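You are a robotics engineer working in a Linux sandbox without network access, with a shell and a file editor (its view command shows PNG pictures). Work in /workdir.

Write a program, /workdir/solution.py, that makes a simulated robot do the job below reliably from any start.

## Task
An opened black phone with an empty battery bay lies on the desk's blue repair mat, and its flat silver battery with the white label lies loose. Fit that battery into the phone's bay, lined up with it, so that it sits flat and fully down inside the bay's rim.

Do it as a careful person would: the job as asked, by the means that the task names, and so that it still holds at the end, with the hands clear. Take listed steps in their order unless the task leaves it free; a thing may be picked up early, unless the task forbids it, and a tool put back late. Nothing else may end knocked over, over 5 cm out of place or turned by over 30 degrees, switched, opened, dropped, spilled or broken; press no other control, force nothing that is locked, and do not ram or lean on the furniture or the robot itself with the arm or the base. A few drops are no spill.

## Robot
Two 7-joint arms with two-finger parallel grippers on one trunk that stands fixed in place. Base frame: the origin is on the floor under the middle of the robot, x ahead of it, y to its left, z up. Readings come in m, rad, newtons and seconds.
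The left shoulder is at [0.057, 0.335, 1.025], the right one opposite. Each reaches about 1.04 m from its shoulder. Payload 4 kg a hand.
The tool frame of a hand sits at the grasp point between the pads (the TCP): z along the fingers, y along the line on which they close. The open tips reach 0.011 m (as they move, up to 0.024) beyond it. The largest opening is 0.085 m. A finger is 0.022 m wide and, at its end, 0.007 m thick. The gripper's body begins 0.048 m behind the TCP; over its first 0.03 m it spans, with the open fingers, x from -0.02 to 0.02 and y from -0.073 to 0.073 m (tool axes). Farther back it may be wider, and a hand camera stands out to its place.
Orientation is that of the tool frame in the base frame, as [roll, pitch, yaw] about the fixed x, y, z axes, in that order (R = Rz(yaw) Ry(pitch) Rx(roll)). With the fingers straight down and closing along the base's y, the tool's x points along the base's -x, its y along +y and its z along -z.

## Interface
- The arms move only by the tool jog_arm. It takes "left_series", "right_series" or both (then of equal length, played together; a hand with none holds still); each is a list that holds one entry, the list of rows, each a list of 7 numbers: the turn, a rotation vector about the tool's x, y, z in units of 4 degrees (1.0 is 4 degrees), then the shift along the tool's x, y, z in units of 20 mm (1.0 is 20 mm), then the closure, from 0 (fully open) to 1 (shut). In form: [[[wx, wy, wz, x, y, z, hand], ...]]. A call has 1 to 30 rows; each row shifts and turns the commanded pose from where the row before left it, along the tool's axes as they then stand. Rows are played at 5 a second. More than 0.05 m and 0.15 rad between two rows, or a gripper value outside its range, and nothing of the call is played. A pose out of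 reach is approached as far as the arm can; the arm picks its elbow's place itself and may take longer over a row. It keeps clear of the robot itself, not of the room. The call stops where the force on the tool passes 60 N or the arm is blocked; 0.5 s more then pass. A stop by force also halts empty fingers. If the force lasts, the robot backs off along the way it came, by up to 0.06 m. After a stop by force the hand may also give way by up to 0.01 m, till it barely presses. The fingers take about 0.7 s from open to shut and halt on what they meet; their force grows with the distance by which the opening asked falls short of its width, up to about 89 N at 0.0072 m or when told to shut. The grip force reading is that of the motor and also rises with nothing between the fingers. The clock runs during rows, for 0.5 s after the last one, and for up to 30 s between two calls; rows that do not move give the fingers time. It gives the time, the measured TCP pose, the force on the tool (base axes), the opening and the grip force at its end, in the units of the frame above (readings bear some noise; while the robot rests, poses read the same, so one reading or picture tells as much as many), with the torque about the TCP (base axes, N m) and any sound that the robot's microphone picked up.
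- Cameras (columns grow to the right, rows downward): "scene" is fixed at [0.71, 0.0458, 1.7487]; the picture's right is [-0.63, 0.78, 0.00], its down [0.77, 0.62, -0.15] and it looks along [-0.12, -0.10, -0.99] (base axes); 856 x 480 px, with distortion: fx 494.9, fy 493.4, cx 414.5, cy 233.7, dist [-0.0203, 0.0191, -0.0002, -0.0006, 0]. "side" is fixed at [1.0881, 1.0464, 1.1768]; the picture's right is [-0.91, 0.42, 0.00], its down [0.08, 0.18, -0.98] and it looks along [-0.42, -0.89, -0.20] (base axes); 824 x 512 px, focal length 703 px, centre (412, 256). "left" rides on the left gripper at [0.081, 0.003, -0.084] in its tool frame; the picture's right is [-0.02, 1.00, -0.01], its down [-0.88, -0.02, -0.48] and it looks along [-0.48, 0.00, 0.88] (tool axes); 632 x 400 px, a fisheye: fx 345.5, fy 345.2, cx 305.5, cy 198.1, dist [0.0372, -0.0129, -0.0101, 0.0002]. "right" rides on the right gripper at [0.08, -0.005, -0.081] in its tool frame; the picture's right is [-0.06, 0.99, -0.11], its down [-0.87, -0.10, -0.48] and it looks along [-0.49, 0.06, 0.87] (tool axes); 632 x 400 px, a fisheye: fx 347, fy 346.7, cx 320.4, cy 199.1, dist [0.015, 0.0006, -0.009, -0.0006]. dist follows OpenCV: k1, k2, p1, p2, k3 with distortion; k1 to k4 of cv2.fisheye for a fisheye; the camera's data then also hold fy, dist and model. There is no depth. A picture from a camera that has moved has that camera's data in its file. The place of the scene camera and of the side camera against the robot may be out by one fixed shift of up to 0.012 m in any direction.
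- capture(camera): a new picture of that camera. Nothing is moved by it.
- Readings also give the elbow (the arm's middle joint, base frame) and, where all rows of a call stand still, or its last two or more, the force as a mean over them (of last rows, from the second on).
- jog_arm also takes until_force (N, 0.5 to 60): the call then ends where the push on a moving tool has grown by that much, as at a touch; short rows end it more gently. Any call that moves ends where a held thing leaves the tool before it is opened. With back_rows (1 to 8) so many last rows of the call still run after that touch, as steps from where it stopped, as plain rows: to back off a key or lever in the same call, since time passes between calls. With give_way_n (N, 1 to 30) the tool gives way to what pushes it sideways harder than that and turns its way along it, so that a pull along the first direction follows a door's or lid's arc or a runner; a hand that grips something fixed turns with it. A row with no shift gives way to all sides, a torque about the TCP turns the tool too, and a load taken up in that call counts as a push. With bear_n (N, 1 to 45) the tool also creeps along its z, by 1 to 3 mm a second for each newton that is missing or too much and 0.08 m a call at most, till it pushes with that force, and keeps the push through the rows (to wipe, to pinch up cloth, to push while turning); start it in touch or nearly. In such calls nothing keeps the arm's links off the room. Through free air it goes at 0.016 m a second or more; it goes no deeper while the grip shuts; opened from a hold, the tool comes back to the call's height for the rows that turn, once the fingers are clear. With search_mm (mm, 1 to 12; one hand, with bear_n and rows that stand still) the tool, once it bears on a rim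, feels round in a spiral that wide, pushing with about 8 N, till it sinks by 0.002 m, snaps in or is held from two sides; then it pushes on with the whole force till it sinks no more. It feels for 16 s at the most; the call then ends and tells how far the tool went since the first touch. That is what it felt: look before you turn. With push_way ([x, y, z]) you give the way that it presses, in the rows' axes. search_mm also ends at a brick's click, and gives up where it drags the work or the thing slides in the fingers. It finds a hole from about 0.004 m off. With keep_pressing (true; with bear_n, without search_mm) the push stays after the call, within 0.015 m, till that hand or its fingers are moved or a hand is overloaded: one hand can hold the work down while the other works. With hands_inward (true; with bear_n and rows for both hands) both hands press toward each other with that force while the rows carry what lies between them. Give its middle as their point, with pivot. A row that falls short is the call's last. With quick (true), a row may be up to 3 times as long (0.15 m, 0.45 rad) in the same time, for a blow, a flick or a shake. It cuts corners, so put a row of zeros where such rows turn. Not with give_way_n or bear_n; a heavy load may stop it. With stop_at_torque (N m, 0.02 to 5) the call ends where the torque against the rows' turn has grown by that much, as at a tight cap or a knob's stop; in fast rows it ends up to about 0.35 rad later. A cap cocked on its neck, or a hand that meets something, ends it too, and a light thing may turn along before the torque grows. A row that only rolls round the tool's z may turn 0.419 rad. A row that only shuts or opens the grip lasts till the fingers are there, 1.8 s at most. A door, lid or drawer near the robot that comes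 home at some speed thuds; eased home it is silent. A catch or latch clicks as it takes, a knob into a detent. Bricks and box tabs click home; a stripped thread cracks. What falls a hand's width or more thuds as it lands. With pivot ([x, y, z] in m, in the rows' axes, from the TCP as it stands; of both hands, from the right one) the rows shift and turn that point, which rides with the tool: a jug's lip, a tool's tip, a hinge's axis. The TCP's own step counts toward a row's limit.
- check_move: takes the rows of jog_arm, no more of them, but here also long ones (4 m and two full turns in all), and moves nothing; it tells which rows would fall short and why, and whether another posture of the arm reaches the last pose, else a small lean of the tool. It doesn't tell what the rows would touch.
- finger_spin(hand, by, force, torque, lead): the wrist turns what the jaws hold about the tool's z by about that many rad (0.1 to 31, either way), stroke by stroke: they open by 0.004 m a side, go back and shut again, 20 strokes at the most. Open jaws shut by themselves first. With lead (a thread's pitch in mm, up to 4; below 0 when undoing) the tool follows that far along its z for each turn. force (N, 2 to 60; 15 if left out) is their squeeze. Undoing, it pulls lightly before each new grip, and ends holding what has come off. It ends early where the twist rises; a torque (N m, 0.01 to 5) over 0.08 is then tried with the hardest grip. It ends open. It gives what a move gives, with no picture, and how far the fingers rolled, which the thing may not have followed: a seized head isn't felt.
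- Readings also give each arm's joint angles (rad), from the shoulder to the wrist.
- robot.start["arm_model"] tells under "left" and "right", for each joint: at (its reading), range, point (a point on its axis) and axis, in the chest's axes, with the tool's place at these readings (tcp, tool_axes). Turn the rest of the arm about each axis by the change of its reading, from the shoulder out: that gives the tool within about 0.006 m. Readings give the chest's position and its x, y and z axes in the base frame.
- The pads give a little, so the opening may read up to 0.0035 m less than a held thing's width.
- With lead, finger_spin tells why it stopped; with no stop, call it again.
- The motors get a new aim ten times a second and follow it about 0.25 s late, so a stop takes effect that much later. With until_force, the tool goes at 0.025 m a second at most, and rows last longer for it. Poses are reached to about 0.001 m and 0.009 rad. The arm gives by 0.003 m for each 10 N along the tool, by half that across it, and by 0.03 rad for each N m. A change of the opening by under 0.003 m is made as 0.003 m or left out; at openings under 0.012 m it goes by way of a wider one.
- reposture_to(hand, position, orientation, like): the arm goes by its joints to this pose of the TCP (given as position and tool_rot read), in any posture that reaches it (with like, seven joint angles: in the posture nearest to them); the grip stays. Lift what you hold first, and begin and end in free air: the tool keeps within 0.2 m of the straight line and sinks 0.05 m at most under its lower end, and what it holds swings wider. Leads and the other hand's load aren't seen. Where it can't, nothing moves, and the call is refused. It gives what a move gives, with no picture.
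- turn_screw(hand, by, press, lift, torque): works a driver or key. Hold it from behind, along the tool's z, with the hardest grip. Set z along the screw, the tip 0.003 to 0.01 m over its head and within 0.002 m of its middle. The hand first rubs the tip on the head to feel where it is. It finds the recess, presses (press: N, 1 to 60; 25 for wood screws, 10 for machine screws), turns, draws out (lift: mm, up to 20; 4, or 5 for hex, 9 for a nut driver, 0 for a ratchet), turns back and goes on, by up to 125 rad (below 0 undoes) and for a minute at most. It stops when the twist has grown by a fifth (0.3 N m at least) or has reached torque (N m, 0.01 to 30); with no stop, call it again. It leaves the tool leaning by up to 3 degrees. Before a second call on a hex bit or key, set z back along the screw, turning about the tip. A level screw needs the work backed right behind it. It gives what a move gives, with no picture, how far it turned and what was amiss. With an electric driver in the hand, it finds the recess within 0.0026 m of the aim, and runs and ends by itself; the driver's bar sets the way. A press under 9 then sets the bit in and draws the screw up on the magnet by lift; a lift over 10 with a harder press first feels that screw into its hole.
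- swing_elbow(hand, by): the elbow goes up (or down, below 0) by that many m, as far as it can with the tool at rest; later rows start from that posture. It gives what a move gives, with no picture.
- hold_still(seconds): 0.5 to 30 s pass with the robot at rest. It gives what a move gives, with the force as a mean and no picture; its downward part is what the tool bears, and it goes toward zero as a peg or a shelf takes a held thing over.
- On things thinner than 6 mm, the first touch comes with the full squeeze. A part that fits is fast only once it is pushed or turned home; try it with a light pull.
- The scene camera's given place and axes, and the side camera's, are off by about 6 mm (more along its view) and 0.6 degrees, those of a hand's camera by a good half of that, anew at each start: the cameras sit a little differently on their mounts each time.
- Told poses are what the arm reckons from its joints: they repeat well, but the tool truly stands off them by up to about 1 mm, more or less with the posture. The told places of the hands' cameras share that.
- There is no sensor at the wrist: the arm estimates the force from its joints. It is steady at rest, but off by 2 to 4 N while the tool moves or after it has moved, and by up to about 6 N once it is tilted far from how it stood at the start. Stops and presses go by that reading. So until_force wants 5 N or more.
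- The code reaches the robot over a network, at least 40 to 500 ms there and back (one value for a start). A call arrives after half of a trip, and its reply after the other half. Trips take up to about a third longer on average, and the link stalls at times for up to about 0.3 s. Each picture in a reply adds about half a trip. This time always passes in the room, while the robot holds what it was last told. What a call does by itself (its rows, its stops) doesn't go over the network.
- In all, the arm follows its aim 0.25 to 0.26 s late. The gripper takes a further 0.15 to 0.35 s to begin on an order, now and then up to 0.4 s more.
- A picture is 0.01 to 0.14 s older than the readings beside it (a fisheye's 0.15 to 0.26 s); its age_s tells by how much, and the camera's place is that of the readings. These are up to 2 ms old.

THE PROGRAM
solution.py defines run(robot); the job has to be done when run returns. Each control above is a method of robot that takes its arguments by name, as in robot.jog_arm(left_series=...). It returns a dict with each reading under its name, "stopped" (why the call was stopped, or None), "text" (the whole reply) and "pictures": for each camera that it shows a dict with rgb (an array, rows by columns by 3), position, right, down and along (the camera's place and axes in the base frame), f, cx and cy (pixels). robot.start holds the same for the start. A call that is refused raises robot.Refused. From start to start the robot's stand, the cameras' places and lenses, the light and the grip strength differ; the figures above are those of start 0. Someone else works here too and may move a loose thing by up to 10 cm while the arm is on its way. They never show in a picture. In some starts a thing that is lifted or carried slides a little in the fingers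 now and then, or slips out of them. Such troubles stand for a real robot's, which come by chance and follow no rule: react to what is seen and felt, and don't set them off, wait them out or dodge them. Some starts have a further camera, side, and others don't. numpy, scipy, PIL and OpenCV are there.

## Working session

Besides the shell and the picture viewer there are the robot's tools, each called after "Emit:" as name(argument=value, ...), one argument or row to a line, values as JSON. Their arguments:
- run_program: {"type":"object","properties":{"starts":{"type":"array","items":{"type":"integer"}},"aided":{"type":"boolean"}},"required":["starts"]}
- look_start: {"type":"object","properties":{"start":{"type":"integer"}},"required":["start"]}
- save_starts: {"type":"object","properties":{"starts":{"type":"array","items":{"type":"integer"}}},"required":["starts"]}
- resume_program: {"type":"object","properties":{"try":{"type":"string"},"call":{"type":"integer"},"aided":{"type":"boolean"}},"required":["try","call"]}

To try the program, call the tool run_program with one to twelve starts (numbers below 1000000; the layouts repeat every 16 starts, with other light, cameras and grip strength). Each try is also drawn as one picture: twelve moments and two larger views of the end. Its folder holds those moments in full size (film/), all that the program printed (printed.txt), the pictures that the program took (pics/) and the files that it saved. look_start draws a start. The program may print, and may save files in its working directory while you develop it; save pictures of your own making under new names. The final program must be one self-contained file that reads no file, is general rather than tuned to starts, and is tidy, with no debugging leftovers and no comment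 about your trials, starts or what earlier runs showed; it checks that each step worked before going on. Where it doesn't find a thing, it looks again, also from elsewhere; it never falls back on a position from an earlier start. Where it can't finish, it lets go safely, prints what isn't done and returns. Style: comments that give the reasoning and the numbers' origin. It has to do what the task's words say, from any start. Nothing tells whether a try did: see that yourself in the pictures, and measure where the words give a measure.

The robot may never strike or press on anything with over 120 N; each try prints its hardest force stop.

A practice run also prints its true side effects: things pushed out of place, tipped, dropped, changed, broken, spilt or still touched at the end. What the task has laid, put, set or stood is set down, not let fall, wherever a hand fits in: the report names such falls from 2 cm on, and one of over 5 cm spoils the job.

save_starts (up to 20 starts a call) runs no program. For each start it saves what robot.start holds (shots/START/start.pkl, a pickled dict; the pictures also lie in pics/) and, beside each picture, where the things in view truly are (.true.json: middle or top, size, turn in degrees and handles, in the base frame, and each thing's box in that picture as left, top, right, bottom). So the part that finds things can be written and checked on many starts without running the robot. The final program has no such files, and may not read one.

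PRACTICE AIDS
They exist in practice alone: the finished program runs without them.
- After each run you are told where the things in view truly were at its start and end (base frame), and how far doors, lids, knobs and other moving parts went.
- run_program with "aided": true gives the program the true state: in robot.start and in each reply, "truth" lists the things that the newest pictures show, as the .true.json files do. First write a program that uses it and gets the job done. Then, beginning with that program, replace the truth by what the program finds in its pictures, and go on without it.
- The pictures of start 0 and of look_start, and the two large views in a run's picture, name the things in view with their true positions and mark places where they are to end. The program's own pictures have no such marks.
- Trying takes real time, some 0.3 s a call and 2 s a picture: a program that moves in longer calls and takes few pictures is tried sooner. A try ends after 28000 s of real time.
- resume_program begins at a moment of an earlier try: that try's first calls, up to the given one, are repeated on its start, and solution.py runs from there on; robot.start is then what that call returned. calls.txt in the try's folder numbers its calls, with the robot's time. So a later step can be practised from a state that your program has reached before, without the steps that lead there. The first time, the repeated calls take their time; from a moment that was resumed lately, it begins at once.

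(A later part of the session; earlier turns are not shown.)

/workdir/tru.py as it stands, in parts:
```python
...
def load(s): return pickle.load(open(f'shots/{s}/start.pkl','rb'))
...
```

Emit:
run_program(
  starts=[1,2,3,4,5,6,7,11],
  aided=true,
)

```text
start 1: the program ran to its end; ended at 46 s after 35 calls; force stops 0; side effects: none; picture: runs/008_start1/film.png
truly, at the start (base frame, m): old phone battery middle [0.841, 0.081, 0.823], turned -134.0 degrees; phone's battery bay top [0.706, -0.005, 0.823], turned -134.0 degrees; computer mouse middle [0.538, -0.265, 0.837], turned -130.0 degrees; mouse wheel middle [0.558, -0.282, 0.84], turned to -0.0 degrees (shut 0.0, open 360.0); curved paper cutting middle [0.56, -0.172, 0.82], its own corners [[0.545, -0.161, 0.82], [0.541, -0.163, 0.82], [0.57, -0.191, 0.82], [0.579, -0.178, 0.82]], 100% lying open; mouse pad middle [0.538, -0.297, 0.818], turned -134.0 degrees; plastic pry sheet middle [0.603, -0.214, 0.82], its own corners [[0.606, -0.18, 0.82], [0.569, -0.214, 0.82], [0.62, -0.258, 0.82], [0.647, -0.217, 0.82]], 100% lying open; pointed paper cutting middle [0.593, -0.281, 0.82], its own corners [[0.583, -0.269, 0.82], [0.573, -0.28, 0.82], [0.607, -0.289, 0.82], [0.608, -0.287, 0.82]], 100% lying open; long paper cutting middle [0.65, -0.221, 0.819], its own corners [[0.647, -0.18, 0.817], [0.631, -0.258, 0.82], [0.643, -0.255, 0.82], [0.666, -0.196, 0.817]], 100% lying open; yellow-capped screwdriver middle [0.647, -0.099, 0.825], turned 158.0 degrees; green screwdriver middle [0.681, -0.142, 0.825], turned 161.0 degrees; bamboo toothbrush middle [0.685, -0.131, 0.827], turned -16.0 degrees; mouse cord middle [0.567, -0.442, 0.825]
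truly, at the end (base frame, m): old phone battery middle [0.706, -0.005, 0.826], turned -134.0 degrees; phone's battery bay top [0.706, -0.005, 0.823], turned -134.0 degrees; opened phone middle [0.714, 0.004, 0.826], turned -134.0 degrees; yellow-capped screwdriver middle [0.647, -0.099, 0.825], turned 158.0 degrees; bamboo toothbrush middle [0.685, -0.131, 0.827], turned -16.0 degrees; green screwdriver middle [0.681, -0.142, 0.825], turned 161.0 degrees; chip middle [0.801, -0.116, 0.821], turned -134.0 degrees; silicone repair mat middle [0.87, -0.017, 0.823], turned -133.0 degrees; cased phone middle [0.858, -0.088, 0.9], turned -132.0 degrees; board connector middle [0.788, -0.171, 0.821], turned -104.0 degrees; front camera module middle [0.783, -0.201, 0.822], turned -84.0 degrees; long paper cutting middle [0.65, -0.221, 0.819], its own corners [[0.647, -0.18, 0.817], [0.631, -0.258, 0.82], [0.643, -0.255, 0.82], [0.666, -0.196, 0.817]], 100% lying open; curved paper cutting middle [0.56, -0.172, 0.82], its own corners [[0.545, -0.161, 0.82], [0.541, -0.163, 0.82], [0.57, -0.191, 0.82], [0.579, -0.178, 0.82]], 100% lying open; SIM card middle [0.789, -0.217, 0.82], turned -112.0 degrees; left desk drawer middle [0.876, -0.069, 0.714], slid to 0.0 (shut 0.0, open 0.326); plastic pry sheet middle [0.603, -0.214, 0.82], its own corners [[0.606, -0.18, 0.82], [0.569, -0.214, 0.82], [0.62, -0.258, 0.82], [0.647, -0.217, 0.82]], 100% lying open
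truly, parts that move: mouse wheel turns from 0 (shut) to 360 (open) degrees: -0 at the start, -0 to -0 on the way, -0 at the end; column clamp knob turns from 0 (shut) to 90 (open) degrees: 0 at the start, 0 to 0 on the way, 0 at the end; microscope focus block slides from -89 (shut) to 105 (open) mm: -0.1 at the start, -0.1 to -0.1 on the way, -0.1 at the end; focus knob turns from -108 (shut) to 360 (open) degrees: -3 at the start, -3.6 to -3 on the way, -3.6 at the end; left desk drawer slides from 0 (shut) to 326 (open) mm: 0 at the start, 0 to 0 on the way, 0 at the end
touch t 16.8 err [ 0.49  0.18 11.46] [-0.8 -0.8  2.1] F [0.2, -0.2, 2.5] w 0.0851 0.3 True [0.8388 0.0784 0.8352]
touch t 22.0 err [-0.21 -0.12 12.96] [-0.8 -0.8  2.1] F [0.6, 0.8, 2.4] w 0.0805 0.2 True [0.8381 0.0781 0.8367]
touch t 27.4 err [-0.41 -0.02 14.26] [-0.8 -0.8  2.1] F [1.2, 1.1, 1.2] w 0.0752 0.0 True [0.8379 0.0782 0.838 ]
grip t 32.0 err [-0.51 -0.42 -0.3 ] [-1.9 -1.9  1.7] F [-0.3, 1.0, 0.7] w 0.0665 23.7 False [0.8378 0.0778 0.8417]
lift t 33.9 err [-0.61 -0.32 -0.1 ] [-2.4 -2.4  1.1] F [-0.1, 0.6, 0.5] w 0.0665 24.0 False [0.8377 0.0779 0.8639]
over t 36.9 err [-0.81 -1.12  0.  ] [-2.4 -2.4  1.1] F [0.1, 0.9, 0.0] w 0.0665 24.0 False [ 0.7025 -0.0089  0.864 ]
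touch t 41.4 err [-0.01 -0.02  9.5 ] [-6.1 -9.2  1.4] F [0.5, 0.0, 2.0] w 0.0665 23.4 True [ 0.7033 -0.0078  0.8495]
END {'B': (array([ 0.706, -0.005,  0.823]), np.float64(0.8028514559173916)), 'C': (array([ 0.706, -0.005,  0.826]), np.float64(0.8028514559173916)), 'held': 1}

start 2: the program ran to its end; ended at 44 s after 35 calls; force stops 0; side effects: none; picture: runs/008_start2/film.png
truly, at the start (base frame, m): old phone battery middle [0.812, 0.017, 0.839], turned -137.0 degrees; phone's battery bay top [0.671, -0.064, 0.839], turned -137.0 degrees; curved paper cutting middle [0.513, -0.228, 0.836], its own corners [[0.499, -0.215, 0.836], [0.494, -0.217, 0.836], [0.523, -0.247, 0.836], [0.533, -0.235, 0.836]], 100% lying open; computer mouse middle [0.487, -0.322, 0.853], turned -133.0 degrees; plastic pry sheet middle [0.555, -0.273, 0.836], its own corners [[0.56, -0.238, 0.836], [0.521, -0.271, 0.836], [0.57, -0.318, 0.836], [0.6, -0.278, 0.836]], 100% lying open; mouse wheel middle [0.506, -0.34, 0.856], turned to 0.0 degrees (shut 0.0, open 360.0); yellow-capped screwdriver middle [0.606, -0.157, 0.841], turned 155.0 degrees; mouse pad middle [0.485, -0.354, 0.834], turned -137.0 degrees; pointed paper cutting middle [0.542, -0.34, 0.836], its own corners [[0.532, -0.328, 0.836], [0.522, -0.338, 0.836], [0.556, -0.349, 0.836], [0.557, -0.348, 0.836]], 100% lying open; long paper cutting middle [0.603, -0.282, 0.835], its own corners [[0.602, -0.24, 0.832], [0.582, -0.318, 0.836], [0.594, -0.317, 0.836], [0.62, -0.257, 0.833]], 100% lying open; bamboo toothbrush middle [0.643, -0.191, 0.843], turned -18.0 degrees; green screwdriver middle [0.638, -0.203, 0.84], turned 159.0 degrees; opened phone middle [0.679, -0.056, 0.841], turned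 -137.0 degrees; front camera module middle [0.739, -0.268, 0.838], turned -87.0 degrees; SIM card middle [0.745, -0.285, 0.836], turned -115.0 degrees; side key strip middle [0.744, -0.294, 0.837], turned 171.0 degrees
truly, at the end (base frame, m): old phone battery middle [0.671, -0.064, 0.841], turned -137.0 degrees; phone's battery bay top [0.671, -0.064, 0.839], turned -137.0 degrees; opened phone middle [0.679, -0.056, 0.841], turned -137.0 degrees; yellow-capped screwdriver middle [0.606, -0.157, 0.841], turned 155.0 degrees; bamboo toothbrush middle [0.643, -0.191, 0.843], turned -18.0 degrees; green screwdriver middle [0.638, -0.203, 0.84], turned 159.0 degrees; chip middle [0.762, -0.182, 0.837], turned -137.0 degrees; silicone repair mat middle [0.837, -0.085, 0.838], turned -135.0 degrees; microphone middle [0.753, -0.207, 0.836], turned -127.0 degrees; cased phone middle [0.821, -0.156, 0.917], turned -135.0 degrees; board connector middle [0.746, -0.237, 0.836], turned -107.0 degrees; front camera module middle [0.739, -0.268, 0.838], turned -87.0 degrees; long paper cutting middle [0.603, -0.282, 0.835], its own corners [[0.602, -0.24, 0.832], [0.582, -0.318, 0.836], [0.594, -0.317, 0.836], [0.62, -0.257, 0.833]], 100% lying open; curved paper cutting middle [0.513, -0.228, 0.836], its own corners [[0.499, -0.215, 0.836], [0.494, -0.217, 0.836], [0.523, -0.247, 0.836], [0.533, -0.235, 0.836]], 100% lying open; SIM card middle [0.745, -0.285, 0.836], turned -115.0 degrees; left desk drawer middle [0.841, -0.138, 0.728], slid to 0.0 (shut 0.0, open 0.333)
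truly, parts that move: mouse wheel turns from 0 (shut) to 360 (open) degrees: 0 at the start, 0 to 0 on the way, 0 at the end; column clamp knob turns from 0 (shut) to 90 (open) degrees: 0 at the start, 0 to 0 on the way, 0 at the end; microscope focus block slides from -91 (shut) to 108 (open) mm: -0.1 at the start, -0.1 to -0.1 on the way, -0.1 at the end; focus knob turns from -108 (shut) to 360 (open) degrees: -3.4 at the start, -3.7 to -3.4 on the way, -3.7 at the end; left desk drawer slides from 0 (shut) to 333 (open) mm: 0 at the start, 0 to 0 on the way, 0 at the end; right screw box lid turns from 0 (shut) to 110 (open) degrees: -0 at the start, -0 to -0 on the way, -0 at the end
touch t 16.4 err [ 0.53  0.14 11.36] [-2.3  2.   0.2] F [-0.1, 0.1, 3.7] w 0.0853 0.1 True [0.8097 0.0145 0.8511]
touch t 21.6 err [ 0.23  0.24 12.86] [-1.8  2.4 -0.2] F [1.0, 0.0, 4.2] w 0.0805 0.3 True [0.8094 0.0146 0.8526]
touch t 26.3 err [ 0.13  0.04 14.26] [-2.4  3.3  1.9] F [1.3, 0.0, 4.1] w 0.0752 0.5 True [0.8093 0.0144 0.854 ]
grip t 31.1 err [ 0.53 -0.26  0.  ] [-3.6  2.1  0.4] F [-0.1, 0.0, 2.7] w 0.0675 46.9 False [0.8097 0.0141 0.858 ]
lift t 32.9 err [-0.57  0.24 -0.3 ] [-3.6  2.1  2.4] F [0.9, 0.4, 0.3] w 0.0675 46.4 False [0.8086 0.0146 0.8797]
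over t 36.0 err [0.43 0.34 0.3 ] [-2.3  0.7  0.4] F [-0.3, 1.4, 0.9] w 0.0675 47.0 False [ 0.6676 -0.0663  0.8803]
touch t 40.2 err [1.03 0.54 9.6 ] [-4.   0.4 -0.9] F [0.4, 1.6, 3.1] w 0.0675 47.2 True [ 0.6682 -0.0661  0.8656]
END {'B': (array([ 0.671, -0.064,  0.839]), np.float64(0.7504915783575618)), 'C': (array([ 0.671, -0.064,  0.841]), np.float64(0.7504915783575618)), 'held': 1}

start 3: the program ran to its end; ended at 48 s after 35 calls; force stops 0; side effects: none; picture: runs/008_start3/film.png
truly, at the start (base frame, m): old phone battery middle [0.874, 0.0, 0.84], turned -139.0 degrees; phone's battery bay top [0.729, -0.074, 0.84], turned -139.0 degrees; computer mouse middle [0.534, -0.324, 0.854], turned -135.0 degrees; curved paper cutting middle [0.564, -0.231, 0.837], its own corners [[0.551, -0.218, 0.837], [0.546, -0.22, 0.837], [0.574, -0.251, 0.837], [0.584, -0.239, 0.837]], 100% lying open; mouse wheel middle [0.553, -0.343, 0.858], turned to 0.0 degrees (shut 0.0, open 360.0); mouse pad middle [0.531, -0.356, 0.835], turned -139.0 degrees; plastic pry sheet middle [0.604, -0.278, 0.837], its own corners [[0.61, -0.244, 0.837], [0.57, -0.275, 0.837], [0.618, -0.324, 0.837], [0.649, -0.285, 0.837]], 100% lying open; pointed paper cutting middle [0.588, -0.345, 0.837], its own corners [[0.579, -0.332, 0.837], [0.568, -0.342, 0.837], [0.602, -0.355, 0.837], [0.603, -0.353, 0.837]], 100% lying open; long paper cutting middle [0.652, -0.289, 0.836], its own corners [[0.652, -0.247, 0.834], [0.629, -0.325, 0.837], [0.641, -0.324, 0.837], [0.67, -0.265, 0.834]], 100% lying open; yellow-capped screwdriver middle [0.661, -0.165, 0.842], turned 153.0 degrees; bamboo toothbrush middle [0.695, -0.201, 0.845], turned -21.0 degrees; green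 screwdriver middle [0.69, -0.212, 0.842], turned 156.0 degrees; mouse cord middle [0.546, -0.506, 0.842]; opened phone middle [0.738, -0.067, 0.843], turned -139.0 degrees
truly, at the end (base frame, m): old phone battery middle [0.729, -0.074, 0.843], turned -139.0 degrees; phone's battery bay top [0.729, -0.074, 0.84], turned -139.0 degrees; opened phone middle [0.738, -0.067, 0.843], turned -139.0 degrees; yellow-capped screwdriver middle [0.661, -0.165, 0.842], turned 153.0 degrees; bamboo toothbrush middle [0.695, -0.201, 0.845], turned -21.0 degrees; green screwdriver middle [0.69, -0.212, 0.842], turned 156.0 degrees; chip middle [0.815, -0.197, 0.838], turned -139.0 degrees; silicone repair mat middle [0.895, -0.103, 0.84], turned -138.0 degrees; microphone middle [0.805, -0.221, 0.838], turned -129.0 degrees; cased phone middle [0.876, -0.173, 0.922], turned -137.0 degrees; board connector middle [0.797, -0.251, 0.838], turned -109.0 degrees; front camera module middle [0.789, -0.281, 0.839], turned -89.0 degrees; long paper cutting middle [0.652, -0.289, 0.836], its own corners [[0.652, -0.247, 0.834], [0.629, -0.325, 0.837], [0.641, -0.324, 0.837], [0.67, -0.265, 0.834]], 100% lying open; curved paper cutting middle [0.564, -0.231, 0.837], its own corners [[0.551, -0.218, 0.837], [0.546, -0.22, 0.837], [0.574, -0.251, 0.837], [0.584, -0.239, 0.837]], 100% lying open; SIM card middle [0.794, -0.299, 0.838], turned -117.0 degrees; left desk drawer middle [0.896, -0.156, 0.729], slid to 0.0 (shut 0.0, open 0.333)
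truly, parts that move: mouse wheel turns from 0 (shut) to 360 (open) degrees: 0 at the start, 0 to 0 on the way, 0 at the end; column clamp knob turns from 0 (shut) to 90 (open) degrees: 0 at the start, 0 to 0 on the way, 0 at the end; microscope focus block slides from -91 (shut) to 108 (open) mm: -0.2 at the start, -0.2 to -0.2 on the way, -0.2 at the end; focus knob turns from -108 (shut) to 360 (open) degrees: -4.7 at the start, -11.3 to -4.7 on the way, -11.3 at the end; left desk drawer slides from 0 (shut) to 333 (open) mm: 0 at the start, 0 to 0 on the way, 0 at the end; right screw box lid turns from 0 (shut) to 110 (open) degrees: -0 at the start, -0 to -0 on the way, -0 at the end
touch t 18.4 err [-0.28  1.74 10.96] [ 2.2 -0.7  6.5] F [-0.5, -0.8, 0.1] w 0.0851 0.1 True [ 8.708e-01 -8.000e-04  8.517e-01]
touch t 23.7 err [-0.38  1.44 12.46] [ 2.2 -0.7 -2.5] F [0.5, -0.6, 0.1] w 0.0805 0.1 True [ 0.8707 -0.0011  0.8532]
touch t 29.5 err [-0.78  1.24 13.66] [ 0.9  0.8 -2.5] F [-1.3, -0.9, 0.0] w 0.0752 0.1 True [ 0.8703 -0.0013  0.8544]
grip t 33.8 err [-0.98  0.54 -0.4 ] [ 1.  -1.8  5. ] F [-1.0, -0.2, -0.4] w 0.0675 22.1 False [ 0.8701 -0.002   0.858 ]
lift t 35.9 err [-0.58  0.64  0.2 ] [ 1.  -1.8  5. ] F [-0.9, -0.3, -2.5] w 0.0675 21.3 False [ 0.8705 -0.0019  0.8806]
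over t 38.9 err [-1.68  1.24 -0.6 ] [0.5 5.8 5.1] F [-0.5, -0.8, -1.7] w 0.0675 21.3 False [ 0.7244 -0.0753  0.8798]
touch t 43.3 err [-0.88  0.74  9.7 ] [-2.2  0.8  4.4] F [-0.6, -0.8, -0.4] w 0.0675 21.3 True [ 0.7252 -0.0758  0.8661]
END {'B': (array([ 0.729, -0.074,  0.84 ]), np.float64(0.7155849933176751)), 'C': (array([ 0.729, -0.074,  0.843]), np.float64(0.7155849933176751)), 'held': 1}

start 4: the program ran to its end; ended at 45 s after 35 calls; force stops 0; side effects: none; picture: runs/008_start4/film.png
truly, at the start (base frame, m): old phone battery middle [0.83, 0.014, 0.737], turned -134.0 degrees; phone's battery bay top [0.712, -0.063, 0.737], turned -134.0 degrees; computer mouse middle [0.566, -0.294, 0.749], turned -130.0 degrees; mouse wheel middle [0.583, -0.309, 0.752], turned to 0.0 degrees (shut 0.0, open 360.0); curved paper cutting middle [0.584, -0.212, 0.734], its own corners [[0.571, -0.202, 0.734], [0.567, -0.204, 0.734], [0.594, -0.228, 0.734], [0.601, -0.217, 0.734]], 100% lying open; mouse pad middle [0.566, -0.322, 0.733], turned -134.0 degrees; plastic pry sheet middle [0.622, -0.249, 0.734], its own corners [[0.625, -0.219, 0.734], [0.592, -0.249, 0.734], [0.638, -0.287, 0.734], [0.661, -0.251, 0.734]], 100% lying open; pointed paper cutting middle [0.614, -0.307, 0.734], its own corners [[0.605, -0.297, 0.734], [0.597, -0.307, 0.734], [0.627, -0.314, 0.734], [0.627, -0.313, 0.734]], 100% lying open; long paper cutting middle [0.664, -0.254, 0.733], its own corners [[0.661, -0.218, 0.731], [0.648, -0.287, 0.734], [0.658, -0.285, 0.734], [0.678, -0.232, 0.732]], 100% lying open; opened phone middle [0.719, -0.056, 0.739], turned -134.0 degrees; yellow-capped screwdriver middle [0.661, -0.147, 0.739], turned 159.0 degrees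; green screwdriver middle [0.691, -0.184, 0.738], turned 162.0 degrees; bamboo toothbrush middle [0.694, -0.174, 0.741], turned -15.0 degrees; mouse cord middle [0.596, -0.449, 0.739]; laptop's AltGr key middle [0.718, -0.467, 0.8], slid to -0.0 (shut 0.0, open 0.001); laptop's Menu key middle [0.704, -0.481, 0.8], slid to -0.0 (shut 0.0, open 0.001)
truly, at the end (base frame, m): old phone battery middle [0.712, -0.063, 0.739], turned -134.0 degrees; phone's battery bay top [0.712, -0.063, 0.737], turned -134.0 degrees; opened phone middle [0.719, -0.056, 0.739], turned -134.0 degrees; yellow-capped screwdriver middle [0.661, -0.147, 0.739], turned 159.0 degrees; bamboo toothbrush middle [0.694, -0.174, 0.741], turned -15.0 degrees; green screwdriver middle [0.691, -0.184, 0.738], turned 162.0 degrees; silicone repair mat middle [0.857, -0.073, 0.737], turned -132.0 degrees; cased phone middle [0.846, -0.135, 0.805], turned -132.0 degrees; front camera module middle [0.781, -0.236, 0.736], turned -84.0 degrees; long paper cutting middle [0.664, -0.254, 0.733], its own corners [[0.661, -0.218, 0.731], [0.648, -0.287, 0.734], [0.658, -0.285, 0.734], [0.678, -0.232, 0.732]], 100% lying open; curved paper cutting middle [0.584, -0.212, 0.734], its own corners [[0.571, -0.202, 0.734], [0.567, -0.204, 0.734], [0.594, -0.228, 0.734], [0.601, -0.217, 0.734]], 100% lying open; SIM card middle [0.787, -0.25, 0.735], turned -112.0 degrees; plastic pry sheet middle [0.622, -0.249, 0.734], its own corners [[0.625, -0.219, 0.734], [0.592, -0.249, 0.734], [0.638, -0.287, 0.734], [0.661, -0.251, 0.734]], 100% lying open; left desk drawer middle [0.862, -0.119, 0.641], slid to 0.0 (shut 0.0, open 0.288); bubble wrap sleeve middle [0.922, -0.064, 0.786], its own corners [[0.883, -0.01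, 0.736], [0.864, -0.097, 0.736], [0.961, -0.118, 0.836], [0.979, -0.03, 0.837]], 77% lying open; side key strip middle [0.786, -0.258, 0.735], turned 174.0 degrees
truly, parts that move: mouse wheel turns from 0 (shut) to 360 (open) degrees: 0 at the start, 0 to 0 on the way, 0 at the end; laptop's AltGr key slides from 0 (shut) to 1 (open) mm: -0 at the start, -0 to -0 on the way, -0 at the end; laptop's Menu key slides from 0 (shut) to 1 (open) mm: -0 at the start, -0 to -0 on the way, -0 at the end; column clamp knob turns from 0 (shut) to 90 (open) degrees: 0 at the start, 0 to 0 on the way, 0 at the end; microscope focus block slides from -79 (shut) to 93 (open) mm: -0.1 at the start, -0.1 to -0.1 on the way, -0.1 at the end; focus knob turns from -108 (shut) to 360 (open) degrees: -3.5 at the start, -9.3 to -3.5 on the way, -9.3 at the end; left desk drawer slides from 0 (shut) to 288 (open) mm: 0 at the start, 0 to 0 on the way, 0 at the end
touch t 16.1 err [ 0.79 -0.42 11.86] [0.2 0.2 1.4] F [-2.0, 2.5, 0.6] w 0.0851 0.6 True [0.8281 0.0108 0.7496]
touch t 21.1 err [ 0.89 -0.42 13.26] [0.2 0.2 1.4] F [-0.7, 3.0, 0.3] w 0.0803 0.4 True [0.8282 0.0108 0.751 ]
touch t 27.5 err [ 0.89 -0.02 14.56] [-0.8 -0.8  0.1] F [0.2, 2.3, 1.2] w 0.0752 0.0 True [0.8282 0.0112 0.7523]
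grip t 31.4 err [ 0.29 -0.32  0.5 ] [-0.8 -0.8  1.1] F [-1.4, 1.9, -0.8] w 0.0582 17.6 False [0.8276 0.0109 0.7568]
lift t 33.3 err [ 0.29 -0.32 -0.3 ] [-0.8 -0.8  1.1] F [-1.5, 3.4, -2.7] w 0.0582 16.9 False [0.8276 0.0109 0.778 ]
over t 36.1 err [ 0.39 -0.32  0.1 ] [-0.8 -0.8  1.1] F [-0.4, 2.2, -1.6] w 0.0582 17.1 False [ 0.7097 -0.0661  0.7784]
touch t 40.1 err [ 0.89  0.38 10.1 ] [-1.9 -1.9  0.7] F [-1.7, 2.8, -0.3] w 0.0582 17.1 True [ 0.7102 -0.0654  0.7644]
END {'B': (array([ 0.712, -0.063,  0.737]), np.float64(0.8028514559173916)), 'C': (array([ 0.712, -0.063,  0.739]), np.float64(0.8028514559173916)), 'held': 1}

start 5: the program ran to its end; ended at 42 s after 35 calls; force stops 0; side effects: none; picture: runs/008_start5/film.png
truly, at the start (base frame, m): old phone battery middle [0.822, -0.033, 0.742], turned -137.0 degrees; phone's battery bay top [0.696, -0.104, 0.741], turned -137.0 degrees; mouse wheel middle [0.55, -0.348, 0.757], turned to 0.0 degrees (shut 0.0, open 360.0); computer mouse middle [0.533, -0.332, 0.754], turned -133.0 degrees; curved paper cutting middle [0.557, -0.249, 0.739], its own corners [[0.544, -0.238, 0.739], [0.54, -0.24, 0.739], [0.565, -0.266, 0.739], [0.574, -0.255, 0.739]], 100% lying open; plastic pry sheet middle [0.593, -0.289, 0.739], its own corners [[0.598, -0.258, 0.739], [0.563, -0.287, 0.739], [0.607, -0.329, 0.739], [0.633, -0.293, 0.739]], 100% lying open; pointed paper cutting middle [0.582, -0.348, 0.739], its own corners [[0.573, -0.337, 0.739], [0.564, -0.347, 0.739], [0.595, -0.355, 0.739], [0.595, -0.354, 0.739]], 100% lying open; long paper cutting middle [0.636, -0.297, 0.738], its own corners [[0.635, -0.26, 0.736], [0.617, -0.329, 0.739], [0.628, -0.328, 0.739], [0.651, -0.275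, 0.736]], 100% lying open; mouse pad middle [0.531, -0.36, 0.737], turned -137.0 degrees; yellow-capped screwdriver middle [0.639, -0.187, 0.743], turned 155.0 degrees; green screwdriver middle [0.667, -0.227, 0.743], turned 159.0 degrees; bamboo toothbrush middle [0.671, -0.217, 0.746], turned -19.0 degrees; front camera module middle [0.757, -0.285, 0.741], turned -87.0 degrees; SIM card middle [0.762, -0.3, 0.739], turned -115.0 degrees; laptop's Space key middle [0.723, -0.475, 0.806], slid to -0.0 (shut 0.0, open 0.001); column clamp knob middle [0.854, -0.244, 0.891], turned to 0.0 degrees (shut 0.0, open 90.0)
truly, at the end (base frame, m): old phone battery middle [0.697, -0.104, 0.744], turned -136.0 degrees; phone's battery bay top [0.696, -0.104, 0.741], turned -137.0 degrees; opened phone middle [0.704, -0.097, 0.744], turned -137.0 degrees; yellow-capped screwdriver middle [0.639, -0.187, 0.743], turned 155.0 degrees; bamboo toothbrush middle [0.671, -0.217, 0.746], turned -19.0 degrees; green screwdriver middle [0.667, -0.227, 0.743], turned 159.0 degrees; chip middle [0.777, -0.209, 0.74], turned -137.0 degrees; silicone repair mat middle [0.844, -0.123, 0.741], turned -136.0 degrees; cased phone middle [0.829, -0.186, 0.813], turned -135.0 degrees; board connector middle [0.763, -0.258, 0.74], turned -107.0 degrees; front camera module middle [0.757, -0.285, 0.741], turned -87.0 degrees; long paper cutting middle [0.636, -0.297, 0.738], its own corners [[0.635, -0.26, 0.736], [0.617, -0.329, 0.739], [0.628, -0.328, 0.739], [0.651, -0.275, 0.736]], 100% lying open; curved paper cutting middle [0.557, -0.249, 0.739], its own corners [[0.544, -0.238, 0.739], [0.54, -0.24, 0.739], [0.565, -0.266, 0.739], [0.574, -0.255, 0.739]], 100% lying open; SIM card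 middle [0.762, -0.3, 0.739], turned -115.0 degrees; plastic pry sheet middle [0.593, -0.289, 0.739], its own corners [[0.598, -0.258, 0.739], [0.563, -0.287, 0.739], [0.607, -0.329, 0.739], [0.633, -0.293, 0.739]], 100% lying open; white tool tray middle [0.848, -0.088, 0.638], turned -137.0 degrees
truly, parts that move: mouse wheel turns from 0 (shut) to 360 (open) degrees: 0 at the start, 0 to 0 on the way, 0 at the end; laptop's Space key slides from 0 (shut) to 1 (open) mm: -0 at the start, -0 to -0 on the way, -0 at the end; column clamp knob turns from 0 (shut) to 90 (open) degrees: 0 at the start, 0 to 0 on the way, 0 at the end; microscope focus block slides from -81 (shut) to 95 (open) mm: -0.1 at the start, -0.1 to -0.1 on the way, -0.1 at the end; focus knob turns from -108 (shut) to 360 (open) degrees: -2.9 at the start, -2.9 to -2.9 on the way, -2.9 at the end; left desk drawer slides from 0 (shut) to 295 (open) mm: 0 at the start, 0 to 0 on the way, 0 at the end
touch t 15.9 err [ 0.83  0.44 11.46] [ 0.3  0.3 -3.1] F [0.7, 0.8, -0.8] w 0.0853 0.3 True [ 0.82   -0.0352  0.7542]
touch t 20.7 err [ 0.93 -0.26 12.96] [ 0.3  0.3 -3.1] F [0.3, -0.4, -0.7] w 0.0804 0.3 True [ 0.8201 -0.0359  0.7557]
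touch t 25.2 err [ 0.53 -0.66 14.46] [ 0.3  0.3 -1.1] F [0.8, 1.3, 0.2] w 0.0752 0.3 True [ 0.8197 -0.0363  0.7572]
grip t 29.1 err [ 0.33 -0.56  0.  ] [ 1.9  1.8 -1.1] F [0.1, 1.1, 0.1] w 0.0601 30.2 False [ 0.8195 -0.0362  0.7612]
lift t 30.9 err [ 0.43 -0.36  0.3 ] [ 0.8  0.8 -2.4] F [0.5, 1.0, -2.5] w 0.0601 30.1 False [ 0.8196 -0.036   0.7835]
over t 33.6 err [ 0.73 -0.36 -0.4 ] [ 0.8  0.8 -2.4] F [1.1, 1.5, -1.5] w 0.0601 30.6 False [ 0.6939 -0.107   0.7828]
touch t 37.6 err [ 0.23  0.14 10.  ] [-1.2 -3.8 -3.6] F [1.9, 0.0, -0.3] w 0.0601 30.3 True [ 0.6934 -0.1065  0.7692]
END {'B': (array([ 0.696, -0.104,  0.741]), np.float64(0.7504915783575618)), 'C': (array([ 0.697, -0.104,  0.744]), np.float64(0.767944870877505)), 'held': 1}

start 6: the program ran to its end; ended at 43 s after 35 calls; force stops 0; side effects: none; picture: runs/008_start6/film.png
truly, at the start (base frame, m): old phone battery middle [0.818, 0.166, 0.732], turned -128.0 degrees; phone's battery bay top [0.708, 0.079, 0.731], turned -128.0 degrees; computer mouse middle [0.584, -0.163, 0.744], turned -124.0 degrees; curved paper cutting middle [0.595, -0.08, 0.729], its own corners [[0.581, -0.071, 0.729], [0.577, -0.074, 0.729], [0.605, -0.095, 0.729], [0.612, -0.083, 0.729]], 100% lying open; mouse pad middle [0.587, -0.191, 0.728], turned -128.0 degrees; pointed paper cutting middle [0.633, -0.172, 0.729], its own corners [[0.623, -0.163, 0.729], [0.616, -0.173, 0.729], [0.646, -0.178, 0.729], [0.647, -0.176, 0.729]], 100% lying open; plastic pry sheet middle [0.636, -0.113, 0.729], its own corners [[0.635, -0.083, 0.729], [0.606, -0.116, 0.729], [0.655, -0.15, 0.729], [0.674, -0.112, 0.729]], 100% lying open; long paper cutting middle [0.678, -0.114, 0.728], its own corners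 [[0.672, -0.079, 0.726], [0.664, -0.148, 0.729], [0.675, -0.145, 0.729], [0.689, -0.092, 0.726]], 100% lying open; yellow-capped screwdriver middle [0.665, -0.008, 0.733], turned 164.0 degrees; green screwdriver middle [0.698, -0.043, 0.733], turned 167.0 degrees; bamboo toothbrush middle [0.7, -0.033, 0.736], turned -10.0 degrees; mouse cord middle [0.624, -0.315, 0.733]; opened phone middle [0.714, 0.087, 0.734], turned -128.0 degrees; laptop's AltGr key middle [0.75, -0.32, 0.794], slid to -0.0 (shut 0.0, open 0.001); laptop's Menu key middle [0.738, -0.335, 0.794], slid to -0.0 (shut 0.0, open 0.001); laptop's Del key middle [0.726, -0.35, 0.794], slid to -0.0 (shut 0.0, open 0.001)
truly, at the end (base frame, m): old phone battery middle [0.708, 0.08, 0.734], turned -128.0 degrees; phone's battery bay top [0.708, 0.079, 0.731], turned -128.0 degrees; opened phone middle [0.714, 0.087, 0.734], turned -128.0 degrees; yellow-capped screwdriver middle [0.665, -0.008, 0.733], turned 164.0 degrees; bamboo toothbrush middle [0.7, -0.033, 0.736], turned -10.0 degrees; green screwdriver middle [0.698, -0.043, 0.733], turned 167.0 degrees; chip middle [0.8, -0.01, 0.73], turned -128.0 degrees; silicone repair mat middle [0.852, 0.083, 0.731], turned -127.0 degrees; cased phone middle [0.848, 0.02, 0.8], turned -126.0 degrees; front camera module middle [0.792, -0.086, 0.731], turned -78.0 degrees; long paper cutting middle [0.678, -0.114, 0.728], its own corners [[0.672, -0.079, 0.726], [0.664, -0.148, 0.729], [0.675, -0.145, 0.729], [0.689, -0.092, 0.726]], 100% lying open; curved paper cutting middle [0.595, -0.08, 0.729], its own corners [[0.581, -0.071, 0.729], [0.577, -0.074, 0.729], [0.605, -0.095, 0.729], [0.612, -0.083, 0.729]], 100% lying open; SIM card middle [0.799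, -0.099, 0.729], turned -106.0 degrees; plastic pry sheet middle [0.636, -0.113, 0.729], its own corners [[0.635, -0.083, 0.729], [0.606, -0.116, 0.729], [0.655, -0.15, 0.729], [0.674, -0.112, 0.729]], 100% lying open; left desk drawer middle [0.862, 0.038, 0.636], slid to 0.0 (shut 0.0, open 0.286); bubble wrap sleeve middle [0.917, 0.098, 0.78], its own corners [[0.872, 0.148, 0.731], [0.861, 0.06, 0.731], [0.96, 0.048, 0.83], [0.97, 0.136, 0.83]], 77% lying open
truly, parts that move: laptop's AltGr key slides from 0 (shut) to 1 (open) mm: -0 at the start, -0 to -0 on the way, -0 at the end; laptop's Menu key slides from 0 (shut) to 1 (open) mm: -0 at the start, -0 to -0 on the way, -0 at the end; laptop's Del key slides from 0 (shut) to 1 (open) mm: -0 at the start, -0 to -0 on the way, -0 at the end; column clamp knob turns from 0 (shut) to 90 (open) degrees: 0 at the start, 0 to 0 on the way, 0 at the end; microscope focus block slides from -79 (shut) to 92 (open) mm: -0.1 at the start, -0.1 to -0.1 on the way, -0.1 at the end; focus knob turns from -108 (shut) to 360 (open) degrees: -6.3 at the start, -11.8 to -6.3 on the way, -11.8 at the end; left desk drawer slides from 0 (shut) to 286 (open) mm: 0 at the start, 0 to 0 on the way, 0 at the end
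touch t 17.0 err [ 0.28  0.35 11.96] [-0.8 -0.9  2.4] F [0.2, -0.5, 3.2] w 0.0853 0.6 True [0.8159 0.1633 0.7447]
touch t 21.6 err [-0.12  0.25 13.36] [-2.3  0.3  2.4] F [0.6, -1.4, 3.7] w 0.0803 0.3 True [0.8155 0.1632 0.7461]
touch t 26.1 err [ 0.08  0.45 14.86] [-2.3  0.3  2.4] F [0.0, -2.1, 3.1] w 0.0753 0.1 True [0.8157 0.1634 0.7476]
grip t 30.1 err [-0.32  0.35 -0.5 ] [-3.7 -1.4  0.4] F [0.8, -1.3, 1.7] w 0.058 24.3 False [0.8153 0.1633 0.7511]
lift t 31.8 err [-0.32  0.25 -0.5 ] [-3.2 -0.9  1. ] F [0.4, 0.1, 1.0] w 0.058 24.1 False [0.8153 0.1632 0.7731]
over t 34.6 err [-0.42  0.75  0.2 ] [-3.2 -0.9  1. ] F [1.1, -1.3, 0.7] w 0.058 24.8 False [0.7062 0.0757 0.7738]
touch t 38.8 err [-0.12  1.35  9.5 ] [-5.3 -6.8 -0.3] F [-1.2, -0.8, 2.9] w 0.058 24.7 True [0.7065 0.0763 0.7591]
END {'B': (array([0.708, 0.079, 0.731]), np.float64(0.9075712110370514)), 'C': (array([0.708, 0.08 , 0.734]), np.float64(0.9075712110370514)), 'held': 1}

start 7: the program ran to its end; ended at 85 s after 62 calls; force stops 0; side effects: none; picture: runs/008_start7/film.png
truly, at the start (base frame, m): old phone battery middle [0.604, 0.615, 0.831], turned -97.0 degrees; phone's battery bay top [0.549, 0.466, 0.831], turned -97.0 degrees; computer mouse middle [0.574, 0.159, 0.845], turned -93.0 degrees; mouse pad middle [0.593, 0.134, 0.827], turned -97.0 degrees; mouse wheel middle [0.6, 0.157, 0.848], turned to 0.0 degrees (shut 0.0, open 360.0); opened phone middle [0.551, 0.477, 0.834], turned -97.0 degrees; curved paper cutting middle [0.535, 0.245, 0.828], its own corners [[0.516, 0.246, 0.828], [0.514, 0.241, 0.828], [0.554, 0.237, 0.828], [0.554, 0.252, 0.828]], 100% lying open; pointed paper cutting middle [0.626, 0.181, 0.828], its own corners [[0.611, 0.183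, 0.828], [0.611, 0.168, 0.828], [0.642, 0.184, 0.828], [0.642, 0.185, 0.828]], 100% lying open; plastic pry sheet middle [0.594, 0.238, 0.828], its own corners [[0.576, 0.266, 0.828], [0.567, 0.218, 0.828], [0.634, 0.213, 0.828], [0.631, 0.262, 0.828]], 100% lying open; yellow-capped screwdriver middle [0.56, 0.356, 0.833], turned -165.0 degrees; glass dish middle [0.648, -0.166, 0.839], turned -97.0 degrees; mouse cord middle [0.703, 0.036, 0.833]; cased phone middle [0.719, 0.491, 0.911], turned -95.0 degrees; bamboo toothbrush middle [0.608, 0.353, 0.835], turned 22.0 degrees; microscope focus block middle [0.789, 0.534, 1.017], slid to -0.0001 (shut -0.089, open 0.105); column clamp knob middle [0.782, 0.46, 0.995], turned to 0.0 degrees (shut 0.0, open 90.0)
truly, at the end (base frame, m): old phone battery middle [0.566, 0.628, 0.831], turned -96.0 degrees; phone's battery bay top [0.549, 0.466, 0.831], turned -97.0 degrees; opened phone middle [0.551, 0.477, 0.834], turned -97.0 degrees; silicone repair mat middle [0.687, 0.555, 0.831], turned -95.0 degrees; bubble wrap sleeve middle [0.74, 0.607, 0.886], its own corners [[0.667, 0.629, 0.83], [0.709, 0.538, 0.83], [0.81, 0.584, 0.943], [0.768, 0.676, 0.944]], 77% lying open; phone back cover middle [0.68, 0.714, 0.832], turned -96.0 degrees; cased phone middle [0.719, 0.491, 0.911], turned -95.0 degrees; SIM tray middle [0.667, 0.732, 0.83], turned -108.0 degrees; yellow-capped screwdriver middle [0.56, 0.356, 0.833], turned -165.0 degrees; left desk drawer middle [0.723, 0.517, 0.723], slid to 0.0 (shut 0.0, open 0.324); flux bottle middle [0.792, 0.551, 0.859], turned -97.0 degrees; bamboo toothbrush middle [0.608, 0.353, 0.835], turned 22.0 degrees; green screwdriver middle [0.612, 0.342, 0.833], turned -161.0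 degrees; spare logic board middle [0.786, 0.67, 0.83], turned -94.0 degrees; board connector middle [0.714, 0.384, 0.829], turned -67.0 degrees; camera module middle [0.783, 0.695, 0.83], turned 93.0 degrees
truly, parts that move: mouse wheel turns from 0 (shut) to 360 (open) degrees: 0 at the start, 0 to 0 on the way, 0 at the end; microscope focus block slides from -89 (shut) to 105 (open) mm: -0.1 at the start, -0.1 to -0.1 on the way, -0.1 at the end; column clamp knob turns from 0 (shut) to 90 (open) degrees: 0 at the start, 0 to 0 on the way, 0 at the end; focus knob turns from -108 (shut) to 360 (open) degrees: -3.2 at the start, -11 to -3.2 on the way, -11 at the end; left desk drawer slides from 0 (shut) to 324 (open) mm: -0 at the start, -0 to -0 on the way, 0 at the end
MOVED C Cv (array([0.604, 0.615, 0.831]), np.float64(1.4486232791552935)) (array([0.575, 0.623, 0.831]), np.float64(1.4660765716752369))
touch t 55.9 err [-1.4  -1.35 14.56] [ -60.4   68.  -240.2] F [-1.8, 0.4, -0.9] w 0.0853 0.3 True [0.5732 0.6178 0.8463]
touch t 60.8 err [-1.6  -1.25 16.36] [ -64.1   69.8 -239.6] F [-0.7, 0.4, -1.9] w 0.0805 0.0 True [0.573  0.6179 0.8481]
touch t 66.0 err [-1.6  -1.35 17.36] [ -56.7   66.9 -236.1] F [0.1, 0.4, -1.3] w 0.0753 0.0 True [0.573  0.6178 0.8491]
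grip t 71.1 err [-0.8  -1.95  1.2 ] [ -61.4   79.7 -237.3] F [0.3, 0.1, -1.2] w 0.0532 0.4 False [0.5738 0.6172 0.8543]
MOVED C grip (array([0.575, 0.623, 0.831]), np.float64(1.4660765716752369)) (array([0.566, 0.627, 0.831]), np.float64(1.4660765716752369))
lift t 73.1 err [ 0.5  -0.85  0.2 ] [ -63.2   76.9 -236.9] F [0.1, -0.4, -3.4] w 0.0532 0.1 False [0.5751 0.6183 0.8753]
over t 74.7 err [  4.44 124.     2.9 ] [ -60.2   77.2 -230.4] F [0.0, 0.6, -2.9] w 0.0532 0.0 False [0.5619 0.582  0.878 ]
touch t 80.4 err [  2.64 123.7    4.5 ] [ -59.7   75.4 -229.7] F [-0.5, -0.1, 0.4] w 0.0532 0.0 False [0.5601 0.5817 0.8556]
END {'B': (array([0.549, 0.466, 0.831]), np.float64(1.4486232791552935)), 'C': (array([0.566, 0.628, 0.831]), np.float64(1.4660765716752369)), 'held': 1}

start 11: the program ran to its end; ended at 75 s after 62 calls; force stops 0; side effects: none; picture: runs/008_start11/film.png
truly, at the start (base frame, m): old phone battery middle [0.593, 0.59, 0.727], turned -96.0 degrees; phone's battery bay top [0.547, 0.457, 0.727], turned -96.0 degrees; opened phone middle [0.548, 0.467, 0.73], turned -96.0 degrees; computer mouse middle [0.573, 0.185, 0.739], turned -92.0 degrees; mouse wheel middle [0.596, 0.184, 0.742], turned to -0.0 degrees (shut 0.0, open 360.0); mouse pad middle [0.59, 0.163, 0.723], turned -96.0 degrees; yellow-capped screwdriver middle [0.558, 0.359, 0.729], turned -163.0 degrees; cased phone middle [0.697, 0.482, 0.795], turned -94.0 degrees; curved paper cutting middle [0.537, 0.261, 0.725], its own corners [[0.521, 0.261, 0.725], [0.519, 0.257, 0.725], [0.555, 0.254, 0.725], [0.554, 0.268, 0.725]], 100% lying open; microscope focus block middle [0.758, 0.521, 0.892], slid to -0.0001 (shut -0.079, open 0.093); column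 clamp knob middle [0.753, 0.455, 0.873], turned to 0.0 degrees (shut 0.0, open 90.0); pointed paper cutting middle [0.62, 0.204, 0.725], its own corners [[0.606, 0.207, 0.725], [0.606, 0.194, 0.725], [0.634, 0.207, 0.725], [0.633, 0.208, 0.725]], 100% lying open; silicone repair mat middle [0.667, 0.538, 0.727], turned -94.0 degrees; bamboo toothbrush middle [0.601, 0.358, 0.731], turned 23.0 degrees; focus knob middle [0.759, 0.535, 0.872], turned to -3.5 degrees (shut -108.0, open 360.0); alcohol bottle cap middle [0.659, 0.769, 0.88], turned -6.0 degrees
truly, at the end (base frame, m): old phone battery middle [0.546, 0.456, 0.73], turned -96.0 degrees; phone's battery bay top [0.547, 0.457, 0.727], turned -96.0 degrees; opened phone middle [0.548, 0.467, 0.73], turned -96.0 degrees; yellow-capped screwdriver middle [0.558, 0.359, 0.729], turned -163.0 degrees; bamboo toothbrush middle [0.601, 0.358, 0.731], turned 23.0 degrees; green screwdriver middle [0.604, 0.348, 0.728], turned -160.0 degrees; chip middle [0.673, 0.431, 0.725], turned -96.0 degrees; silicone repair mat middle [0.667, 0.538, 0.727], turned -94.0 degrees; cased phone middle [0.697, 0.482, 0.795], turned -94.0 degrees; front camera module middle [0.707, 0.363, 0.727], turned -46.0 degrees; long paper cutting middle [0.626, 0.277, 0.724], its own corners [[0.602, 0.303, 0.722], [0.633, 0.241, 0.725], [0.64, 0.249, 0.725], [0.624, 0.303, 0.722]], 100% lying open; curved paper cutting middle [0.537, 0.261, 0.725], its own corners [[0.521, 0.261, 0.725], [0.519, 0.257, 0.725], [0.555, 0.254, 0.725], [0.554, 0.268, 0.725]], 100% lying open; SIM card middle [0.721, 0.355, 0.725], turned -74.0 degrees; plastic pry sheet middle [0.59, 0.255, 0.725], its own corners [[0.573, 0.28, 0.725], [0.566, 0.237,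 0.725], [0.626, 0.234, 0.725], [0.622, 0.277, 0.725]], 100% lying open; left desk drawer middle [0.699, 0.505, 0.631], slid to 0.0 (shut 0.0, open 0.287); bubble wrap sleeve middle [0.713, 0.585, 0.776], its own corners [[0.649, 0.603, 0.726], [0.687, 0.523, 0.726], [0.776, 0.566, 0.827], [0.737, 0.646, 0.827]], 77% lying open
truly, parts that move: mouse wheel turns from 0 (shut) to 360 (open) degrees: -0 at the start, -0 to -0 on the way, -0 at the end; microscope focus block slides from -79 (shut) to 93 (open) mm: -0.1 at the start, -0.1 to -0.1 on the way, -0.1 at the end; column clamp knob turns from 0 (shut) to 90 (open) degrees: 0 at the start, 0 to 0 on the way, 0 at the end; focus knob turns from -108 (shut) to 360 (open) degrees: -3.5 at the start, -8.6 to -3.5 on the way, -8.6 at the end; left desk drawer slides from 0 (shut) to 287 (open) mm: 0 at the start, 0 to 0 on the way, 0 at the end
touch t 50.1 err [-0.1   0.35 12.76] [ 0.2  2.7 -0.7] F [-1.7, -2.3, 0.8] w 0.0853 0.3 True [0.5925 0.5865 0.7405]
touch t 54.5 err [-0.1   0.05 14.26] [ 0.2  2.7 -0.7] F [-2.7, -2.8, 2.1] w 0.0803 0.2 True [0.5925 0.5862 0.742 ]
touch t 59.0 err [-0.2   0.45 15.66] [-1.7  2.9 -1.7] F [-0.6, -2.9, 2.2] w 0.0751 0.3 True [0.5924 0.5866 0.7434]
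grip t 62.9 err [ 0.3   0.15 -0.2 ] [ 0.4  4.1 -1.3] F [-1.8, -2.7, 1.7] w 0.0583 37.6 False [0.5929 0.5863 0.7472]
lift t 64.5 err [-0.4   0.55 -0.1 ] [-1.6  4.4 -1.3] F [0.2, -0.1, 0.1] w 0.0583 37.2 False [0.5922 0.5867 0.7693]
over t 67.1 err [-0.4   0.55  0.2 ] [ 0.4  4.1 -1.3] F [-2.0, -0.7, 1.5] w 0.0583 37.3 False [0.5462 0.4537 0.7696]
touch t 70.8 err [-0.9   0.25  9.9 ] [ 1.7 -2.9 -0.5] F [-2.1, -1.5, 1.0] w 0.0583 37.9 True [0.5457 0.4534 0.7553]
END {'B': (array([0.547, 0.457, 0.727]), np.float64(1.4660765716752369)), 'C': (array([0.546, 0.456, 0.73 ]), np.float64(1.4660765716752369)), 'held': 1}
```

```bash
cd /workdir; cp solution.py exp1.py; python3 - <<'E'
import pickle,numpy as np,cv2
from scipy.spatial.transform import Rotation as Ro
L=pickle.load(open('runs/008_start7/log.pkl','rb'))
for i,e in enumerate(L[:38]):
    if 'cp' in e and i>20: print(i,np.round((e['p']-e['cp'])*1e3,1),np.round(Ro.from_matrix(e['R']@e['cR'].T).as_rotvec(),2),e['q'],e['F'])
ims=[]
for s,tags in ((1,['B20','grip','rim']),(5,['C5','over','after']),(11,['B120','low','after'])):
    L=pickle.load(open(f'runs/008_start{s}/log.pkl','rb'))
    ims.append(np.hstack([[e for e in L if e['tag']==t and 'pic' in e][0]['pic']['rgb'] for t in tags]))
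cv2.imwrite('pics/t.png',np.vstack(ims)[:,:,::-1])
E
grep -v "jog_arm$" runs/008_start7/calls.txt | grep -v capture | head
```

```text
21 [-0.3 -0.1 -0.4] [-0. -0.  0.] [-0.543, 0.806, -0.387, 1.328, 0.712, 1.019, -1.539] [-0.1, -1.1, -1.7]
23 [-0.4 -0.2 -0.2] [ 0. -0. -0.] [-0.974, 0.763, -0.75, 1.609, 0.815, 0.698, -0.572] [-1.0, -0.5, -2.9]
25 [-0.2  0.2  0.2] [-0. -0.  0.] [-0.108, 0.641, 0.623, 2.121, 0.815, -0.508, -0.901] [-2.6, -0.6, -4.2]
27 [-0.2 -0.1 -0.4] [ 0.  0. -0.] [-0.225, 0.798, 0.637, 1.368, 2.484, -1.051, -2.033] [-0.6, -1.4, -2.3]
29 [ 1.3  0.1 -0.6] [-0.06  0.08 -0.24] [0.464, 1.595, 1.957, 1.745, 1.623, -1.295, -3.056] [-0.6, -0.8, -2.0]
31 [ 3.8  1.7 -0.7] [-0.06  0.07 -0.24] [0.438, 1.555, 2.026, 1.703, 1.66, -1.361, -3.056] [-0.5, -1.9, -2.8]
33 [ 0.3 -0.1 -0.4] [-0.06  0.08 -0.24] [0.459, 1.634, 1.972, 1.756, 1.59, -1.318, -3.056] [0.5, -0.5, -2.0]
35 [-0.4 -1.5 -0.2] [-0.06  0.07 -0.24] [0.469, 1.635, 1.943, 1.766, 1.585, -1.292, -3.056] [-0.6, 0.1, -2.2]
37 [-0.8 -1.5 -0.7] [-0.06  0.08 -0.24] [0.469, 1.637, 1.943, 1.766, 1.585, -1.292, -3.056] [-0.6, 0.1, -2.1]
```

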